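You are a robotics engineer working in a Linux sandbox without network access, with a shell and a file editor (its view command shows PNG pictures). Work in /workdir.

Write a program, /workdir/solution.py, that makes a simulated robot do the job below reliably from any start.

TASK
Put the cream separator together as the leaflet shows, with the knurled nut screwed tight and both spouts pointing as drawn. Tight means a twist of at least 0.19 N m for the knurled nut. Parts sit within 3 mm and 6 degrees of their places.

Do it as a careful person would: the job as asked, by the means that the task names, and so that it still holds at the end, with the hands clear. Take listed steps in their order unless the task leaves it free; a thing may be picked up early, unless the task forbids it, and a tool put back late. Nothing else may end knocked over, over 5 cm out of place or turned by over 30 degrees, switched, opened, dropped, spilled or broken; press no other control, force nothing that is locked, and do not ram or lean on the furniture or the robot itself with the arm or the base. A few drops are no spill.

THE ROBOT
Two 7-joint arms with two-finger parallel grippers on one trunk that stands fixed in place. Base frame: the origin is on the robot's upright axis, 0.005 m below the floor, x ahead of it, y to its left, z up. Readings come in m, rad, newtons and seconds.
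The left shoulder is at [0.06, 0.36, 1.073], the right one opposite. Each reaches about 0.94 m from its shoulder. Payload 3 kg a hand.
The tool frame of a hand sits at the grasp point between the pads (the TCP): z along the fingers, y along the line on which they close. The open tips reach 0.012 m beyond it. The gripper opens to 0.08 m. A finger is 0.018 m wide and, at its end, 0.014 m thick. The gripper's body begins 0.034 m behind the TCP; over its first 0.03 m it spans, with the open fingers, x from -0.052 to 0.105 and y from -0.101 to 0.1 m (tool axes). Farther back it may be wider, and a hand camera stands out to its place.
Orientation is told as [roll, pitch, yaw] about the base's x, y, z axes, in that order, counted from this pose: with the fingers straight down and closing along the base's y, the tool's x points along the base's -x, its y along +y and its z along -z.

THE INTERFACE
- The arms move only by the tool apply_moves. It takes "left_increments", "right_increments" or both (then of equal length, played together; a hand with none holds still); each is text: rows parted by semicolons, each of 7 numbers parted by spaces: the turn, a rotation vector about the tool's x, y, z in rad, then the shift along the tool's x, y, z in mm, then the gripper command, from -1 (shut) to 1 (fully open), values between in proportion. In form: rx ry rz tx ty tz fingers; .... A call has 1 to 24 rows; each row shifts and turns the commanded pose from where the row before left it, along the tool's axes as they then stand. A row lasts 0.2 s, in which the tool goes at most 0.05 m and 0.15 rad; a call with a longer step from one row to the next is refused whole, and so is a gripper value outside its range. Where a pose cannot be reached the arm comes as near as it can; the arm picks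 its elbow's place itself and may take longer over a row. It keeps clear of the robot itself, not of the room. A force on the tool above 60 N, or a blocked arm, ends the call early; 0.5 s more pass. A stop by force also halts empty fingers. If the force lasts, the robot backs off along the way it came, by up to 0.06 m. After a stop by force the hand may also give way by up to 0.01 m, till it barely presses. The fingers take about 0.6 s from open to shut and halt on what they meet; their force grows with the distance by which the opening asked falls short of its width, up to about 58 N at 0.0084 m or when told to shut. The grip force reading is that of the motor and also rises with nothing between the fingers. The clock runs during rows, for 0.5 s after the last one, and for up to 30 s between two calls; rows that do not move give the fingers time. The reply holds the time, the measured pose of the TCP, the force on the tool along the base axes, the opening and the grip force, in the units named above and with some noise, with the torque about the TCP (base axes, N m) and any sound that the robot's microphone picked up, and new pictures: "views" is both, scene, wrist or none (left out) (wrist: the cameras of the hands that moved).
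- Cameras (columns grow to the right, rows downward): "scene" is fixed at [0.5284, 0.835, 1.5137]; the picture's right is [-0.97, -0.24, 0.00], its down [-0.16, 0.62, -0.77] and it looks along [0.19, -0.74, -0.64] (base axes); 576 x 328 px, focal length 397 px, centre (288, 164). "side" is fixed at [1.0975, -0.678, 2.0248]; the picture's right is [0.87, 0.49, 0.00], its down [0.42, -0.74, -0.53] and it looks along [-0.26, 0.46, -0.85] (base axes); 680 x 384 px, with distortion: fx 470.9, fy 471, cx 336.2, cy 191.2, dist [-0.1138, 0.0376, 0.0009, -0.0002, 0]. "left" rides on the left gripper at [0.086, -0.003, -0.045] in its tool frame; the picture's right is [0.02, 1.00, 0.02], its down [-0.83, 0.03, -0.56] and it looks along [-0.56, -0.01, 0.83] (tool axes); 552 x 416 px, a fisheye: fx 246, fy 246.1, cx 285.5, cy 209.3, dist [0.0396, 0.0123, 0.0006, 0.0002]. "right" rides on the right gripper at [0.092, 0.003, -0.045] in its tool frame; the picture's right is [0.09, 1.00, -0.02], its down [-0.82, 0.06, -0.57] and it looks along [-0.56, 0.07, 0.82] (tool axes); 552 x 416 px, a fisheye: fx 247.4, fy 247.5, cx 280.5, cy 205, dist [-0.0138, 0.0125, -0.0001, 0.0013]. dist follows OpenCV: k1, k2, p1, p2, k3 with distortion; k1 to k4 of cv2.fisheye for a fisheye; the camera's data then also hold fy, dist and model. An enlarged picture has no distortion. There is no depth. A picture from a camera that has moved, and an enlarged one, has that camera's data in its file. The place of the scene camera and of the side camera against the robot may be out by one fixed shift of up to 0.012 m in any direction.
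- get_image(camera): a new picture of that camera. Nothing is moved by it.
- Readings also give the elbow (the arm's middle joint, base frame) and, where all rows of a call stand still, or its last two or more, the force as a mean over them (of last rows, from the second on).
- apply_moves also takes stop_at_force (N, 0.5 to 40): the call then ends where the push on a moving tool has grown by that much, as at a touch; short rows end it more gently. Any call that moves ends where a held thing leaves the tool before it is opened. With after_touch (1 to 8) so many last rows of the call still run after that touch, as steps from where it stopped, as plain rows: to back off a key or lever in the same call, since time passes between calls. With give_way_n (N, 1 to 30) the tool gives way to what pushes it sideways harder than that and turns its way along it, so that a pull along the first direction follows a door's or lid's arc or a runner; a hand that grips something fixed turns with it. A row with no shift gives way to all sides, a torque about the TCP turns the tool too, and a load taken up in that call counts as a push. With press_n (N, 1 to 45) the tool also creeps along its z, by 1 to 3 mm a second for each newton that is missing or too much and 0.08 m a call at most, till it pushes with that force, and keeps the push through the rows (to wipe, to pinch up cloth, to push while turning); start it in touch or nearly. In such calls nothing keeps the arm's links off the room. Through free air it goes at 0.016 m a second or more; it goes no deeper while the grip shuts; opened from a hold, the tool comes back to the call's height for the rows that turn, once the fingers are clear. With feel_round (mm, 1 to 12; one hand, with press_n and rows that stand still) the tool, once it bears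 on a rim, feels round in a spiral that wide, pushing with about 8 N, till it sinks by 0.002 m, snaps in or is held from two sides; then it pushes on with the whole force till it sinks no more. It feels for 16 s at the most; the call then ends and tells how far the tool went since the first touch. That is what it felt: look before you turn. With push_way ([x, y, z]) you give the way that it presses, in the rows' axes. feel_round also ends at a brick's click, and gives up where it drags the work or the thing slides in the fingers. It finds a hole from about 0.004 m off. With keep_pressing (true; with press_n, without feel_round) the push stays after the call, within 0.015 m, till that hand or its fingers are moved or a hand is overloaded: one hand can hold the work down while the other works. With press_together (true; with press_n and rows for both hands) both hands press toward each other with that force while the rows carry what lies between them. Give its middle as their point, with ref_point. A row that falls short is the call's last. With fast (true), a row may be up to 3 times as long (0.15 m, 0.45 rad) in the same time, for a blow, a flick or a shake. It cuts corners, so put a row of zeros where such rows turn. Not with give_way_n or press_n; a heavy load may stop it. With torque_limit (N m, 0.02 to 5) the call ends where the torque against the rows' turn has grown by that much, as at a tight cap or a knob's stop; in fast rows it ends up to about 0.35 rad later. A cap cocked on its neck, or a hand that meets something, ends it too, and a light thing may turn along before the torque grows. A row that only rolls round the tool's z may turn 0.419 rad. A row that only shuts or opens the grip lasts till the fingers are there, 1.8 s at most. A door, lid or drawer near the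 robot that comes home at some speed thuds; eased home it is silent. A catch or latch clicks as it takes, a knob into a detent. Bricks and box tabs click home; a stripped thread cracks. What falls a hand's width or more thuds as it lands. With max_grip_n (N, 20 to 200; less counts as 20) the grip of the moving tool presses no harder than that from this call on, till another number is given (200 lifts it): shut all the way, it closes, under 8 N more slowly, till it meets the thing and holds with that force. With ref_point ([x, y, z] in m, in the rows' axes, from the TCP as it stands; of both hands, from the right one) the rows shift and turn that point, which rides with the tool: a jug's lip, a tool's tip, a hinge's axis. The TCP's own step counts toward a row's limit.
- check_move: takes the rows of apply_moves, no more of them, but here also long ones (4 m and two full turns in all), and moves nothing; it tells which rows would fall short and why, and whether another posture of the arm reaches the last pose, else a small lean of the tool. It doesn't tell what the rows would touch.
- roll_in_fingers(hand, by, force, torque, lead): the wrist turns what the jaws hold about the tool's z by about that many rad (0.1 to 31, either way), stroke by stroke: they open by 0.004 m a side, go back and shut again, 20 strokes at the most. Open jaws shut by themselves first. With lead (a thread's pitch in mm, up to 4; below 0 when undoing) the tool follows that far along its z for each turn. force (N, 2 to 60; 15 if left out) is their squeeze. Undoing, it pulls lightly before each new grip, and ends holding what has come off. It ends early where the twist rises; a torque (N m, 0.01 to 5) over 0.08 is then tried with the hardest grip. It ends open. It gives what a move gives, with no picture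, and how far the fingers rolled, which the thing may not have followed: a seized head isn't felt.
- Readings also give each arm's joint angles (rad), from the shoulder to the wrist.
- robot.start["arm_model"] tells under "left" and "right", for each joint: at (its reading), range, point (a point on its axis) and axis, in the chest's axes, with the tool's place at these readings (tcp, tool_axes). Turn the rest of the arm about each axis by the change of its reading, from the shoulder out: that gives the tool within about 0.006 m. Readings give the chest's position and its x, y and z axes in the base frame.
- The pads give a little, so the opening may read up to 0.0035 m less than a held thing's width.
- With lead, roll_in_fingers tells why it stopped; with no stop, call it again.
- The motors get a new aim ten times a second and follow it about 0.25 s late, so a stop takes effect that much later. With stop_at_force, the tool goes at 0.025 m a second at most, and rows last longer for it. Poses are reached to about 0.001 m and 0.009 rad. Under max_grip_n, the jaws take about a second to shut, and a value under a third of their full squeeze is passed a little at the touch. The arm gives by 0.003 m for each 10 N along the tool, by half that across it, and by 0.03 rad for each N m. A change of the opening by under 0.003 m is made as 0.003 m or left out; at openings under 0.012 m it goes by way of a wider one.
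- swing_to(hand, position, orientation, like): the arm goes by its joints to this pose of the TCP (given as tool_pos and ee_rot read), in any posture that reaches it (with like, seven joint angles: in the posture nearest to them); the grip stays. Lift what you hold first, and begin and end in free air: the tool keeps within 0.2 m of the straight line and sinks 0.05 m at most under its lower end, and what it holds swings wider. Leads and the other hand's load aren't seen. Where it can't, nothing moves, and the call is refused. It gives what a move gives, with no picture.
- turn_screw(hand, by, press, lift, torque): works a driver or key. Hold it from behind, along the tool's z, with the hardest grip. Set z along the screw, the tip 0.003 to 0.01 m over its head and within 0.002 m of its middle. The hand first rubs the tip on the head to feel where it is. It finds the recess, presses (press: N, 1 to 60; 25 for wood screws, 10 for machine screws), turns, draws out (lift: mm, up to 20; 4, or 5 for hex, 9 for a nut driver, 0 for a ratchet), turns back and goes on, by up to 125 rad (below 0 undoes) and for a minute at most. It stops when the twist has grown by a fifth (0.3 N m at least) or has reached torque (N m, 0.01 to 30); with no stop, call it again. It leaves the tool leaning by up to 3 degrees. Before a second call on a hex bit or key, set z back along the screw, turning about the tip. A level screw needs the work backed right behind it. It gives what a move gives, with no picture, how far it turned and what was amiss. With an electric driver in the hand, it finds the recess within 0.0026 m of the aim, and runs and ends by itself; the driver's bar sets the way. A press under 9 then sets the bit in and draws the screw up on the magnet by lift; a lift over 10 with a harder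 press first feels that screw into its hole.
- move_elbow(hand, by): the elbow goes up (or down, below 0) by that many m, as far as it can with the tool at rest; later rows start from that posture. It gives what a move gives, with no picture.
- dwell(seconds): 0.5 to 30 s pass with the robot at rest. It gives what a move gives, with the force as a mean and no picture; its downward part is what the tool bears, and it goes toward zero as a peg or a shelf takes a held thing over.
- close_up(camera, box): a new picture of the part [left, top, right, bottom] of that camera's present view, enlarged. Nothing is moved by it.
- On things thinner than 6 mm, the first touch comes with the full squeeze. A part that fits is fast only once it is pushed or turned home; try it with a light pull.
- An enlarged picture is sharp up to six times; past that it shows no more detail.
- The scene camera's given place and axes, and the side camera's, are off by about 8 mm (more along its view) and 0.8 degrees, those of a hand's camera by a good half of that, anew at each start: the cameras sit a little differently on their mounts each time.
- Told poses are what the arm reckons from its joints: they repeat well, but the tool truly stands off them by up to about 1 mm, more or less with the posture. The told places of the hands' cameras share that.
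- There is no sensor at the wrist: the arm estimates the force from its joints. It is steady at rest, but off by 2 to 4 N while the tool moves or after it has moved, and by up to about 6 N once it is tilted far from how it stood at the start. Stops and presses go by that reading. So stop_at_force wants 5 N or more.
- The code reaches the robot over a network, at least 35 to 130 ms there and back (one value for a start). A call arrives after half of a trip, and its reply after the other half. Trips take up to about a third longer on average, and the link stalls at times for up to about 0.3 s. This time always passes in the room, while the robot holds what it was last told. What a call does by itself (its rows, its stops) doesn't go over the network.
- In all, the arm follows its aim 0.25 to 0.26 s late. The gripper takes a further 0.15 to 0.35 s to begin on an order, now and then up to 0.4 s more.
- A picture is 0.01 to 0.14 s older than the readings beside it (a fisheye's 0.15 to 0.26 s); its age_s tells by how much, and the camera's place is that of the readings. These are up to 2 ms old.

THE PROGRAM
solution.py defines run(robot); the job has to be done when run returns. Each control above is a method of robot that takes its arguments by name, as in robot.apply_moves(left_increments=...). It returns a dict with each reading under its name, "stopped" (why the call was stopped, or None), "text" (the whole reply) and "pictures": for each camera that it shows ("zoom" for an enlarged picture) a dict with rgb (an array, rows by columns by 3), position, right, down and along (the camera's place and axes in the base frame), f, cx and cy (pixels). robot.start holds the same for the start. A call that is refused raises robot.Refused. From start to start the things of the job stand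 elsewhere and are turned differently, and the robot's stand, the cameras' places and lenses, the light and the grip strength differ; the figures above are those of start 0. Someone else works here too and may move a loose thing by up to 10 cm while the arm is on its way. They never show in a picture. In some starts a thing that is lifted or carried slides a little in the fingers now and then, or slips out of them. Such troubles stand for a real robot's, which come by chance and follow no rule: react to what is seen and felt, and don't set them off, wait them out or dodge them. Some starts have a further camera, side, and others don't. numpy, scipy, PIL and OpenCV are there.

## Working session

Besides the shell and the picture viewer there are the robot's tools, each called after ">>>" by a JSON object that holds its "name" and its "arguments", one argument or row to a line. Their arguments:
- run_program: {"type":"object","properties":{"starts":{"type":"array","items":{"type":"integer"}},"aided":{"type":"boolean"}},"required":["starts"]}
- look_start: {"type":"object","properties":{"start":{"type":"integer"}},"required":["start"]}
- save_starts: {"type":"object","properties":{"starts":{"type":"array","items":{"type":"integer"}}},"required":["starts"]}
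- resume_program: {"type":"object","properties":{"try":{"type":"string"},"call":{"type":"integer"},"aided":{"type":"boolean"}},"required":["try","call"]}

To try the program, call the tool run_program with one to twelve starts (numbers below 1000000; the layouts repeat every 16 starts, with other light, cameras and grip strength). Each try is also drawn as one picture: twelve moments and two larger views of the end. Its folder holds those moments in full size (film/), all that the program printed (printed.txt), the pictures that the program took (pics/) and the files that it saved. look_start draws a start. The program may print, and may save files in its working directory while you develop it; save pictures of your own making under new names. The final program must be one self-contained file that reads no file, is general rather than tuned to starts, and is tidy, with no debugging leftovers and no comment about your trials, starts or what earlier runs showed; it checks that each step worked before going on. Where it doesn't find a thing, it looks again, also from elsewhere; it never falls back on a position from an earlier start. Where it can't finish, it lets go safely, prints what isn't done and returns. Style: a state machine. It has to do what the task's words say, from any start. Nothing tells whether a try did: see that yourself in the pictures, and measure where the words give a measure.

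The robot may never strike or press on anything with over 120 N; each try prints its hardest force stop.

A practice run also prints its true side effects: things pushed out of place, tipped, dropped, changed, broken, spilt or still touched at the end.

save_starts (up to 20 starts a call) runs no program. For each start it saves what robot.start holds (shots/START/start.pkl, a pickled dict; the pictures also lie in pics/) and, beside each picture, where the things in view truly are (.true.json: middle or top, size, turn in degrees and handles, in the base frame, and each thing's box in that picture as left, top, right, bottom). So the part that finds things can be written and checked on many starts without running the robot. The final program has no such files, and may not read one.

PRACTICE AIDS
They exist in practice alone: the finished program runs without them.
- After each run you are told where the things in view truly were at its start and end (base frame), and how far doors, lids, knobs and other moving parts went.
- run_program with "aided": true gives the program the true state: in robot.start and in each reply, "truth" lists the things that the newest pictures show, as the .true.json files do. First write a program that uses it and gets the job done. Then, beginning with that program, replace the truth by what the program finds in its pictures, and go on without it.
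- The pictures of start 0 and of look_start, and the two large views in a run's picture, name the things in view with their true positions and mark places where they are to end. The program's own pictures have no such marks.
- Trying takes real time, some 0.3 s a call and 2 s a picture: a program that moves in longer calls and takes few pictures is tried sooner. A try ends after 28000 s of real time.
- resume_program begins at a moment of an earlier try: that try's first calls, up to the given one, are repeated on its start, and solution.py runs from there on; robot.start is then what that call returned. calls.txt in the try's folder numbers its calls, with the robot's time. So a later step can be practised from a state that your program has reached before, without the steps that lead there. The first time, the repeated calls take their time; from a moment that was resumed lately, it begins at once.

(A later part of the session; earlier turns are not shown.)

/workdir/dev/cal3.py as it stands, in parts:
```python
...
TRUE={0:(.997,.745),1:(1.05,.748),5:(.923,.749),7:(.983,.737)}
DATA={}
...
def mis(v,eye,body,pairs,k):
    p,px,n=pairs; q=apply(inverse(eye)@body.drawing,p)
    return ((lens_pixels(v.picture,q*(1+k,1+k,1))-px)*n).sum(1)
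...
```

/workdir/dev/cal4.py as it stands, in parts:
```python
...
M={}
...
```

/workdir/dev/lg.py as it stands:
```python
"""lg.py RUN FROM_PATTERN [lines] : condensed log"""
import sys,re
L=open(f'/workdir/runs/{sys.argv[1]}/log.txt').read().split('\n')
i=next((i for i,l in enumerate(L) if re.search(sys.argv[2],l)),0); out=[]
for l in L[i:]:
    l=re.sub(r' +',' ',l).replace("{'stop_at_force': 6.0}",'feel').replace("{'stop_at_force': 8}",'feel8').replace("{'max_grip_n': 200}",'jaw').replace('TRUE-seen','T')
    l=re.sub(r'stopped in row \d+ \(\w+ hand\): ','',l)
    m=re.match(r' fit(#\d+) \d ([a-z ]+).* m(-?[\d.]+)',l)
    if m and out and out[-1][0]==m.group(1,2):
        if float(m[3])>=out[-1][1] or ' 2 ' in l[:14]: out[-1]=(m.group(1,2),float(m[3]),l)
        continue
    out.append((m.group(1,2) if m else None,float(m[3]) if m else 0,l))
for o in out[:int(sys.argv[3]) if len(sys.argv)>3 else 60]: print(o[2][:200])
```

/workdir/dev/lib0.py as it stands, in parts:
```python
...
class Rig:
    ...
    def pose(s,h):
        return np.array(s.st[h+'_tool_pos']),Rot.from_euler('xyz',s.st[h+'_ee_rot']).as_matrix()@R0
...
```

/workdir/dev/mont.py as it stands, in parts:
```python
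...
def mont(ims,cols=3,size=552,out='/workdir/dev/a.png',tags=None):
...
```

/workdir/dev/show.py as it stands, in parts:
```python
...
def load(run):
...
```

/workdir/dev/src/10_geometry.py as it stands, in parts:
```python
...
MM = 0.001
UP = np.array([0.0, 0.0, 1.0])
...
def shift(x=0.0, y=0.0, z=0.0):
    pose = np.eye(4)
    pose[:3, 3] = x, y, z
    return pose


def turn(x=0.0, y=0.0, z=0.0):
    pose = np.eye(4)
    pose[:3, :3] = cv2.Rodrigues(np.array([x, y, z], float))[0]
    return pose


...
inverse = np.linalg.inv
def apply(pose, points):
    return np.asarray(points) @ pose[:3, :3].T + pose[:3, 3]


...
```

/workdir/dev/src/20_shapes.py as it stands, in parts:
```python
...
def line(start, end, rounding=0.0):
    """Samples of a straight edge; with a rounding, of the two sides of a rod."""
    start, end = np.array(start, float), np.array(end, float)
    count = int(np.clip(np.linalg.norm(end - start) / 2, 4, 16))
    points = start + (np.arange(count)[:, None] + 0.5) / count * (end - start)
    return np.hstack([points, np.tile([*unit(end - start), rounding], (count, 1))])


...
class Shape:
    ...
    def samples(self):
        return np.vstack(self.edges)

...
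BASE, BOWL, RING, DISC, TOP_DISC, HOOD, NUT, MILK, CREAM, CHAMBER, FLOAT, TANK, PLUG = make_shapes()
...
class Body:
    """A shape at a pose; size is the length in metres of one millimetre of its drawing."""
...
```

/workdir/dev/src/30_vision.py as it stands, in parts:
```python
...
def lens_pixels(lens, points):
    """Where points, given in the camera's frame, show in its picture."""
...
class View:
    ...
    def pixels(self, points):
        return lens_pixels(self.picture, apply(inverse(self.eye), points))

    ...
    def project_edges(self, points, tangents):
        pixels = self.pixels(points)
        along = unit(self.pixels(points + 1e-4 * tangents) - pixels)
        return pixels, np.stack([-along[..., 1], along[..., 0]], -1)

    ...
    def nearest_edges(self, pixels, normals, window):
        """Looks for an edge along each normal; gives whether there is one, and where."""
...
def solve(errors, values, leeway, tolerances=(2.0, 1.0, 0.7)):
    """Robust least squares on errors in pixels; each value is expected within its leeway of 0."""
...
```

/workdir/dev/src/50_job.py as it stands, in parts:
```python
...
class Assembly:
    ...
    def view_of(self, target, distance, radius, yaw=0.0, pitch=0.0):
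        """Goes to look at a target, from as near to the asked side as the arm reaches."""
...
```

View /workdir/dev/a.png

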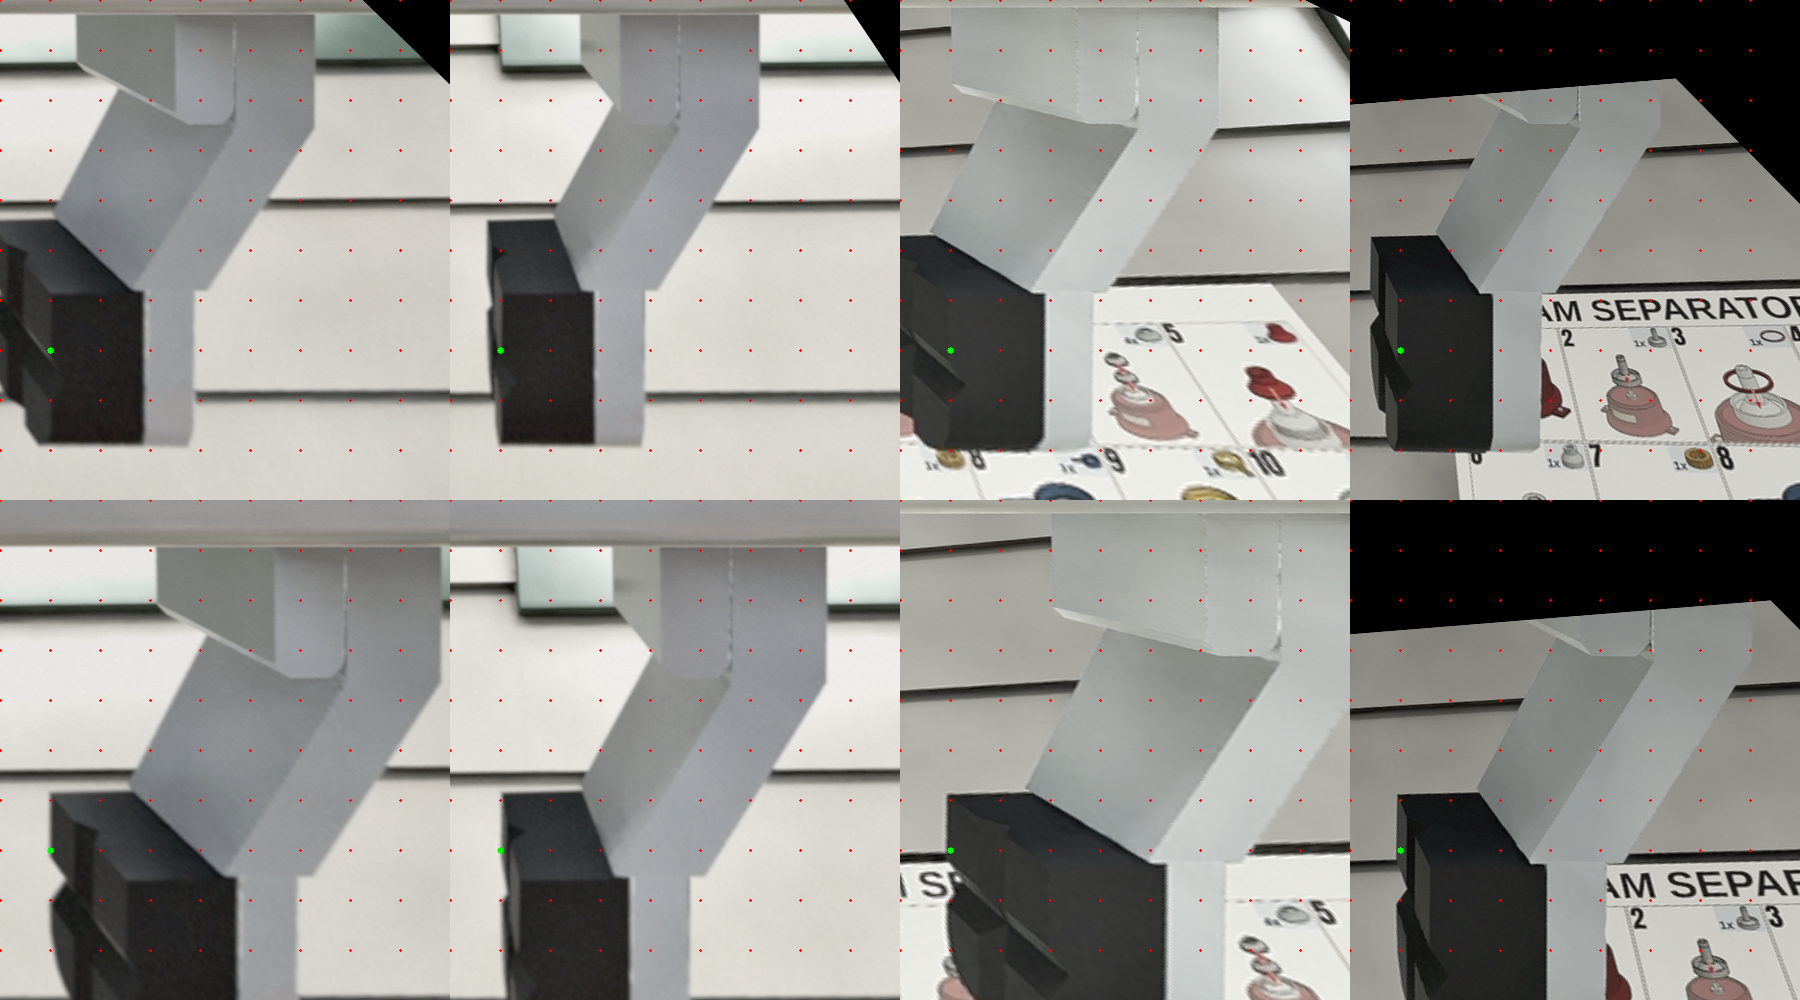

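```bash
cd /workdir/dev && cat > cal5.py <<'E'
from cal4 import *
def make(p,o):
    E=[]
    for s in (-1,1):
        f=lambda x,y,z:(x,s*(y+o/2),z)
        E+=[line(f(p[0],p[1],-4.5),f(p[0],p[1],8)), line(f(p[0],p[2],-4.5),f(p[0],p[2],7)),
            line(f(p[3],p[4],-7),f(p[5],p[6],-21)), line(f(p[5],p[7],-24),f(p[5],p[7],-32)),
            line(f(-p[0],1,p[8]),f(-p[0],7,p[8])), line(f(p[9],1,p[10]),f(p[9],13,p[10])),
            line(f(-p[3],p[11],-7),f(-p[5],p[12],-20))]
    return Shape('f','grey',[(0,0),(0.1,0),(0,0.1)],E,(1,0))
p0=np.array([8.6,9.4,14.3,8.7,16.3,10.3,25.2,26.2,-5.7,7.5,10.3,8.4,15.0])
def pairs(v,sh,w):
    P=apply(v.tool,sh.samples[:,:3]*MM); px,n=v.project_edges(P,sh.samples[:,3:6]@v.tool[:3,:3].T); ok,q=v.nearest_edges(px,n,w); return ok,q[ok],n[ok]
FV=[v for k in DATA for v in DATA[k][3]['fingers']]
for v in FV: v.o=round(v.opening*1e3/20)*20 if v.opening>0.05 else v.opening*1e3
p=p0.copy()
def ferr(v,eye,sh): return ((lens_pixels(v.picture,apply(inverse(eye)@v.tool,sh.samples[v.fp[0],:3]*MM))-v.fp[1])*v.fp[2]).sum(1)
for it,w in enumerate((6,4,3,2,2)):
    for v in FV: v.fp=pairs(v,make(p,v.o),w)
    E=lambda d:np.concatenate([ferr(v,v.eye,make(p0+d,v.o)) for v in FV])
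    p=p0+solve(E,p-p0,[.7]*13); print(p,np.median(abs(E(p-p0))))
    for key,(told,cal,base,out) in DATA.items():
      views=out['measure_base']+out['offaxis']
      for name,F,lz in (('all',out['fingers'],.00005),) if it<4 else (('open',out['fingers'][:2],.01),('all',out['fingers'],.01)):
        S=[make(p,v.o) for v in F]
        def model(x): return told@shift(*x[:3])@turn(*x[3:6]),Body(BASE,shift(*x[6:9])@base.pose,base.size*(1+x[9]))
        def errors(x):
            m,b=model(x); return np.concatenate([mis(v,v.tool@m,b,v.pairs,0) for v in views]+[ferr(v,v.tool@m,sh) for v,sh in zip(F,S)])
        x=solve(errors,np.zeros(10),[.002]*3+[.004]*3+[.01,.01,lz,.05],(50,10,3,3,2)); m,b=model(x)
        for v in out['fingers']: v.eye=v.tool@m
        if it==4: print(key,name,'vs touch',(x-M[key])[:3]*1e3,(x-M[key])[3:6]*1e3,'dz %.2f z %.1f s %.4f'%(x[8]*1e3,b.pose[2,3]*1e3,b.size*1e3),TRUE[key[0]],'ferr %.2f'%np.median(abs(np.concatenate([ferr(v,v.eye,sh) for v,sh in zip(F,S)]))))
E
python3 cal5.py; grep -h opening ../runs/022_start*/log.txt | tr '\n' ' '
```

```text
[ 8.38  9.42 14.34  8.83 16.28  9.89 24.76 26.47 -5.68  7.18 10.86  8.44 15.55] 1.1879397569374446
[ 8.32  9.47 14.38  8.93 16.22 10.02 24.36 26.46 -5.7   7.36 10.75  8.48 15.91] 0.653810585858703
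[ 8.31  9.48 14.39  8.93 16.2  10.   24.37 26.47 -5.68  7.34 10.77  8.47 15.92] 0.5587532762049998
[ 8.31  9.48 14.38  8.94 16.2   9.99 24.38 26.46 -5.67  7.33 10.78  8.47 15.92] 0.5348501630911895
[ 8.33  9.47 14.36  8.93 16.2   9.98 24.39 26.47 -5.66  7.32 10.79  8.47 15.91] 0.5348437408299178
(0, 'right') open vs touch [ 0.04 -0.34  0.22] [-0.07 -0.18 -0.06] dz -0.88 z 744.4 s 0.9983 (0.997, 0.745) ferr 0.46
(0, 'right') all vs touch [ 0.08 -0.3   0.11] [-0.13 -0.31 -0.06] dz -0.79 z 744.5 s 0.9985 (0.997, 0.745) ferr 0.48
(0, 'left') open vs touch [ 0.2  -0.43  0.38] [-0.01 -0.62 -0.34] dz -1.09 z 744.9 s 0.9996 (0.997, 0.745) ferr 0.67
(0, 'left') all vs touch [ 0.27 -0.35  0.27] [ 0.   -0.88 -0.33] dz -0.98 z 745.0 s 0.9997 (0.997, 0.745) ferr 0.57
(1, 'right') open vs touch [ 0.1  -0.06  0.01] [-0.21 -0.33 -0.28] dz 0.09 z 748.6 s 1.0523 (1.05, 0.748) ferr 0.50
(1, 'right') all vs touch [ 0.12 -0.04  0.  ] [-0.18 -0.42 -0.31] dz 0.11 z 748.6 s 1.0523 (1.05, 0.748) ferr 0.42
(1, 'left') open vs touch [-0.13  0.06 -0.04] [0.05 0.41 0.14] dz 0.05 z 748.9 s 1.0520 (1.05, 0.748) ferr 0.46
(1, 'left') all vs touch [-0.22  0.09 -0.08] [0.05 0.73 0.11] dz 0.08 z 748.9 s 1.0520 (1.05, 0.748) ferr 0.40
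(5, 'right') open vs touch [-0.05  0.1  -0.1 ] [-0.17  0.23  0.22] dz 0.58 z 749.1 s 0.9254 (0.923, 0.749) ferr 0.46
(5, 'right') all vs touch [-0.06  0.11 -0.08] [-0.14  0.28  0.26] dz 0.58 z 749.1 s 0.9253 (0.923, 0.749) ferr 0.40
(5, 'left') open vs touch [ 0.08 -0.08 -0.24] [-0.45 -0.21 -0.17] dz -0.01 z 748.8 s 0.9266 (0.923, 0.749) ferr 1.00
(5, 'left') all vs touch [ 0.08 -0.04 -0.35] [-0.55 -0.21 -0.18] dz 0.09 z 748.9 s 0.9267 (0.923, 0.749) ferr 0.48
(7, 'right') open vs touch [ 0.08  0.31 -0.44] [ 0.14 -0.4  -0.2 ] dz 0.27 z 737.0 s 0.9858 (0.983, 0.737) ferr 0.61
(7, 'right') all vs touch [ 0.1   0.4  -0.56] [ 0.15 -0.51 -0.18] dz 0.39 z 737.1 s 0.9859 (0.983, 0.737) ferr 0.51
(7, 'left') open vs touch [-0.2   0.07  0.06] [0.27 0.62 0.44] dz -0.06 z 736.8 s 0.9861 (0.983, 0.737) ferr 0.50
(7, 'left') all vs touch [-0.34  0.12  0.11] [0.4  1.07 0.52] dz -0.03 z 736.8 s 0.9858 (0.983, 0.737) ferr 0.52
opening 0.0798 opening 0.0198 opening 0.0798 opening 0.0205 opening 0.0797 opening 0.0203 opening 0.0799 opening 0.0197 opening 0.08 opening 0.0199 opening 0.0796 opening 0.0203 opening 0.0796 opening 0.0196 opening 0.0799 opening 0.0203 
```

```bash
cd /workdir/dev && python3 lg.py 021_start7 "recover bowl" 14; python3 lg.py 021_start5 "line_up bowl" 12; python3 lg.py 021_start1 "line_up bowl" 11; python3 - <<'E'
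from ih2 import *
ims=[]
for s in (0,7):
    V=[r for r in load('022_start%d'%s) if r['state']=='measure_base']
    for r in (V[1],V[3],V[5],V[9]):
        v=view_of(r); f=r['fits'][0]; b=Body(BASE,f[1],f[2]); c=v.pixels(apply(b.drawing,UP*76)); k=4
        M=np.array([[k,0,200-k*c[0]],[0,k,200-k*c[1]]]); ims.append(cv2.warpAffine(v.picture['rgb'][...,::-1].copy(),M,(400,400),flags=cv2.INTER_CUBIC)[::-1,::-1].copy())
mont(ims,4,400)
E
```

```text
@98 t177 r161 recover bowl bottom right
@99 t179 r164 carry bowl bottom right
@100 t183 r169 line_up bowl bottom right
 fit#101 1 bowl bottom [ 733.4 -123.1 846.4] h15.3 t2.6 m0.40 T [ 2.1 1.5 -1.7] yaw -135.0 tilt 1 z [0.844, 0.919]
 fit#102 1 base [ 734.1 -119.5 737.3] h0.0 t0.0 m0.48 
 in hand: shift [ 2.1 -1.3 1.6] turn [ 1. 1.9 -0.1]
@102 t183 r172 lower bowl bottom right
 #107 feel [ 734.1 -119.1 882.4] F [0.4, 0.0, 0.6] Tz 0.05 o 0.0182 34.8 touch
 #110 feel [ 734.5 -119.4 882.3] F [-1.2, 0.6, -0.2] Tz -0.21 o 0.0182 33.9 touch
 #113 feel [ 734.8 -119.5 882.4] F [0.0, -0.7, -0.5] Tz -0.02 o 0.0182 34.3 touch
 #116 feel [ 734.9 -119.2 882. ] F [0.6, 0.1, -0.1] Tz -0.05 o 0.0182 34.6 touch
 #119 feel [ 735. -118.5 881.6] F [-0.4, 0.1, 1.8] Tz 0.01 o 0.0182 34.5 touch
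 #122 feel [ 734.6 -118.6 881.6] F [1.7, -0.6, 1.1] Tz 0.05 o 0.0182 34.8 touch
 #125 feel [ 734.6 -120.5 877.8] F [3.3, -0.1, 0.7] Tz -0.02 o 0.0182 34.4 touch
@69 t146 r128 line_up bowl bottom right
 fit#70 1 bowl bottom [ 680.9 -193.4 854. ] h15.1 t0.8 m0.67 T [-0.2 1. 0.5] yaw -124.0 tilt 1 z [0.854, 0.924]
 fit#71 1 base [ 680.6 -192.8 748.7] h0.0 t0.0 m0.62 
 in hand: shift [-0. -0. -0.4] turn [ 0.1 0.7 -0. ]
@71 t146 r131 lower bowl bottom right
 #74 feel [ 680.3 -192.8 879.3] F [-0.8, -0.5, 0.7] Tz 0.13 o 0.0174 38.4 touch
 #77 feel [ 680.5 -192.8 867.6] F [-2.7, 3.0, 1.7] Tz 0.11 o 0.0171 37.9 
@77 t154 r139 let_go bowl bottom right
 #78 jaw [ 680.6 -192.8 867.6] F [-1.8, 1.6, -0.8] Tz 0.1 o 0.031 0.1 
@79 t156 r141 check bowl bottom right
 fit#81 1 bowl bottom [ 680.5 -193.2 814.9] h28.3 t0.7 m0.73 T [-0.7 1.9 0.7] yaw -114.0 tilt 0 z [0.815, 0.884]
@81 t158 r144 choose milk spout right
@67 t151 r130 line_up bowl bottom right
 fit#68 1 bowl bottom [744.9 17.5 867.3] h-2.1 t0.7 m0.65 T [-0.3 0.4 -0.2] yaw -124.0 tilt 0 z [0.867, 0.945]
 fit#69 1 base [745.1 18.2 748.8] h0.0 t0.0 m0.61 
 in hand: shift [0.2 0. 1.3] turn [-0.2 0.9 -0. ]
@69 t151 r134 lower bowl bottom right
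 #74 feel [743.7 17.9 896.7] F [1.0, 0.2, 1.1] Tz 0.05 o 0.021 38.4 touch
 #77 feel [743.9 17.8 896.9] F [-0.8, 0.6, 0.2] Tz -0.06 o 0.021 37.8 touch
 #80 feel [744.1 17.6 883.8] F [0.5, 0.4, 3.8] Tz -0.06 o 0.021 38.4 
@80 t164 r146 let_go bowl bottom right
 #81 jaw [744. 17.6 883.7] F [0.7, 0.6, 1.4] Tz -0.06 o 0.033 0.1 
@82 t168 r149 check bowl bottom right
```

View /workdir/dev/a.png

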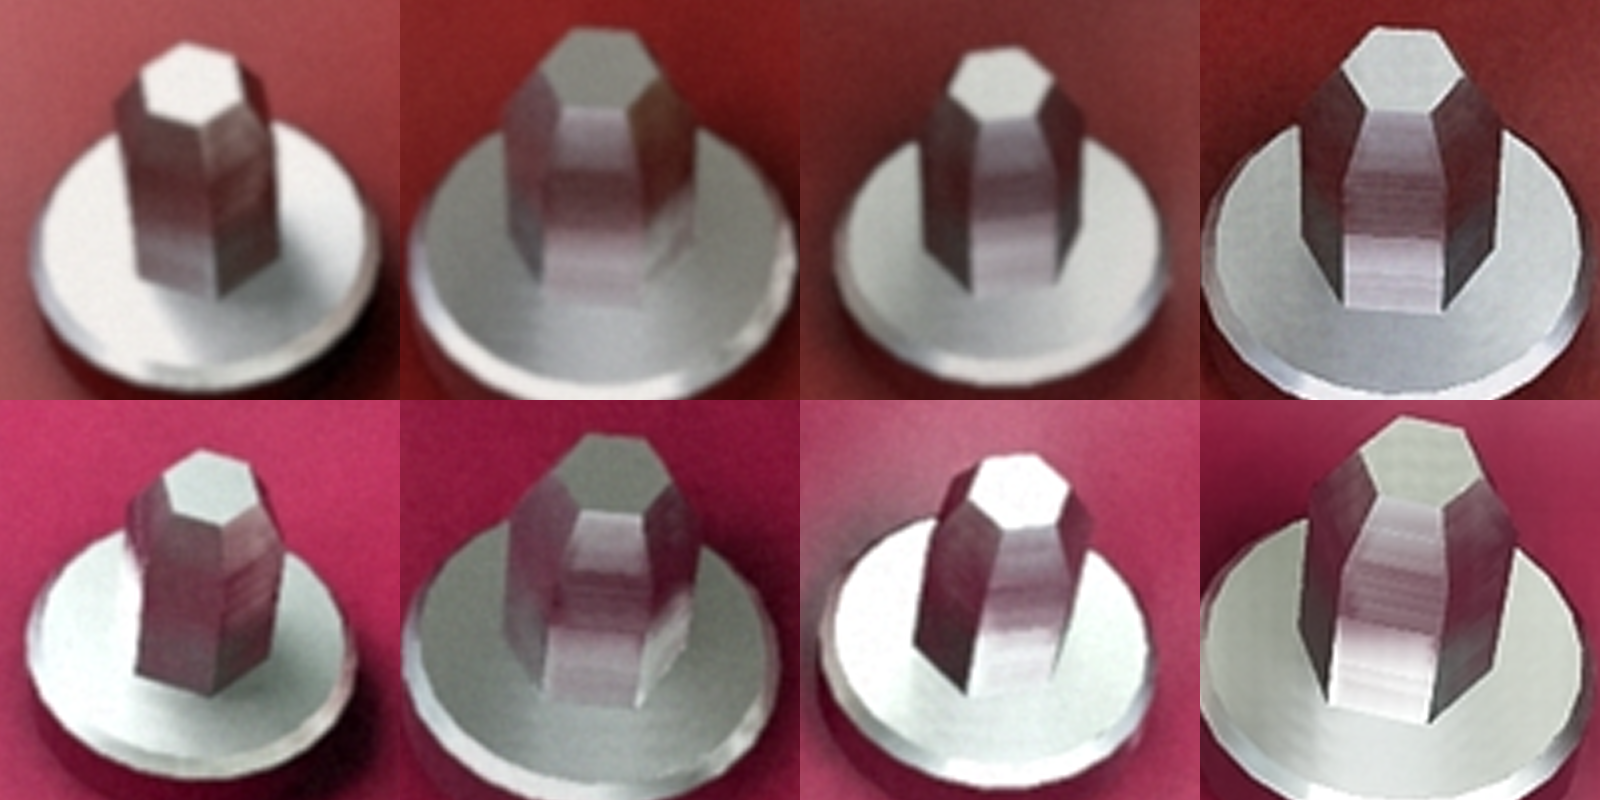

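```bash
cd /workdir/dev && python3 lg.py 021_start7 "fit#206" 22
```

```text
 fit#206 1 cream spout [ 733.6 -118.6 847.2] h-128.8 t0.0 m0.64 T [ 0.7 -1. 0.1] yaw -130.0 tilt 0 z [0.847, 0.883]
@206 t342 r337 choose cream spout right
 grip right yaw 180 lean 0.00 reach 0.067 room 0.011
@206 t342 r337 approach cream spout right
 fit#209 1 cream spout [ 733.5 -117.5 845.8] h-130.4 t0.0 m0.75 T [ 0.8 -2.1 1.6] yaw -130.0 tilt 0 z [0.847, 0.883]
 fit#211 2 cream spout [ 733.4 -117.6 845.5] h-130.4 t0.0 m0.67 T [ 0.9 -2. 1.9] yaw -130.0 tilt 0 z [0.847, 0.883]
@211 t353 r346 take cream spout right
 #213 feel8 [733.1 -65.1 878.3] F [0.7, 1.7, 1.6] Tz 0.01 o 0.0239 0.0 
 #214 jaw [733.2 -65.2 878.4] F [0.7, 1.9, 2.0] Tz 0.03 o 0.0076 44.7 
 #215 {} [733.1 -65.8 907.5] F [-0.2, 0.4, -0.1] Tz -0.22 o 0.0 35.1 the held thing left the tool; the commanded pose is now the measured one
PRINT take: the cream spout didn't come up with the hand
@215 t359 r350 recover cream spout right
@217 t362 r352 survey cream spout right
 float chamber [863.9 61. 738.1] h0.0 t0.0 m0.77 T [ 1.1 0. -0.6] yaw -121.0 tilt 0 z [0.737, 0.782]
 float [669.4 -7.6 737. ] h0.0 t0.0 m0.73 T [-0.4 -0.4 0.3] yaw -122.0 tilt 0 z [0.737, 0.766]
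 milk tank [699.3 189.2 737.8] h0.0 t0.0 m0.72 T [-0.3 -0.2 -1. ] yaw -105.0 tilt 0 z [0.737, 0.814]
 plug holder [ 544.1 -347.4 746.7] h0.0 t0.0 m0.65 
 tap plug [ 654.8 -296.8 746.8] h66.9 t0.0 m0.45 T [ -84.8 -133.2 0. ] yaw -61.0 tilt 0 z [0.747, 0.827]
@235 t403 r391 choose cream spout left
 grip right yaw -180 lean 0.00 reach 0.067 room 0.011
@235 t403 r391 look_for cream spout left
PRINT look_for: the cream spout wasn't found
```

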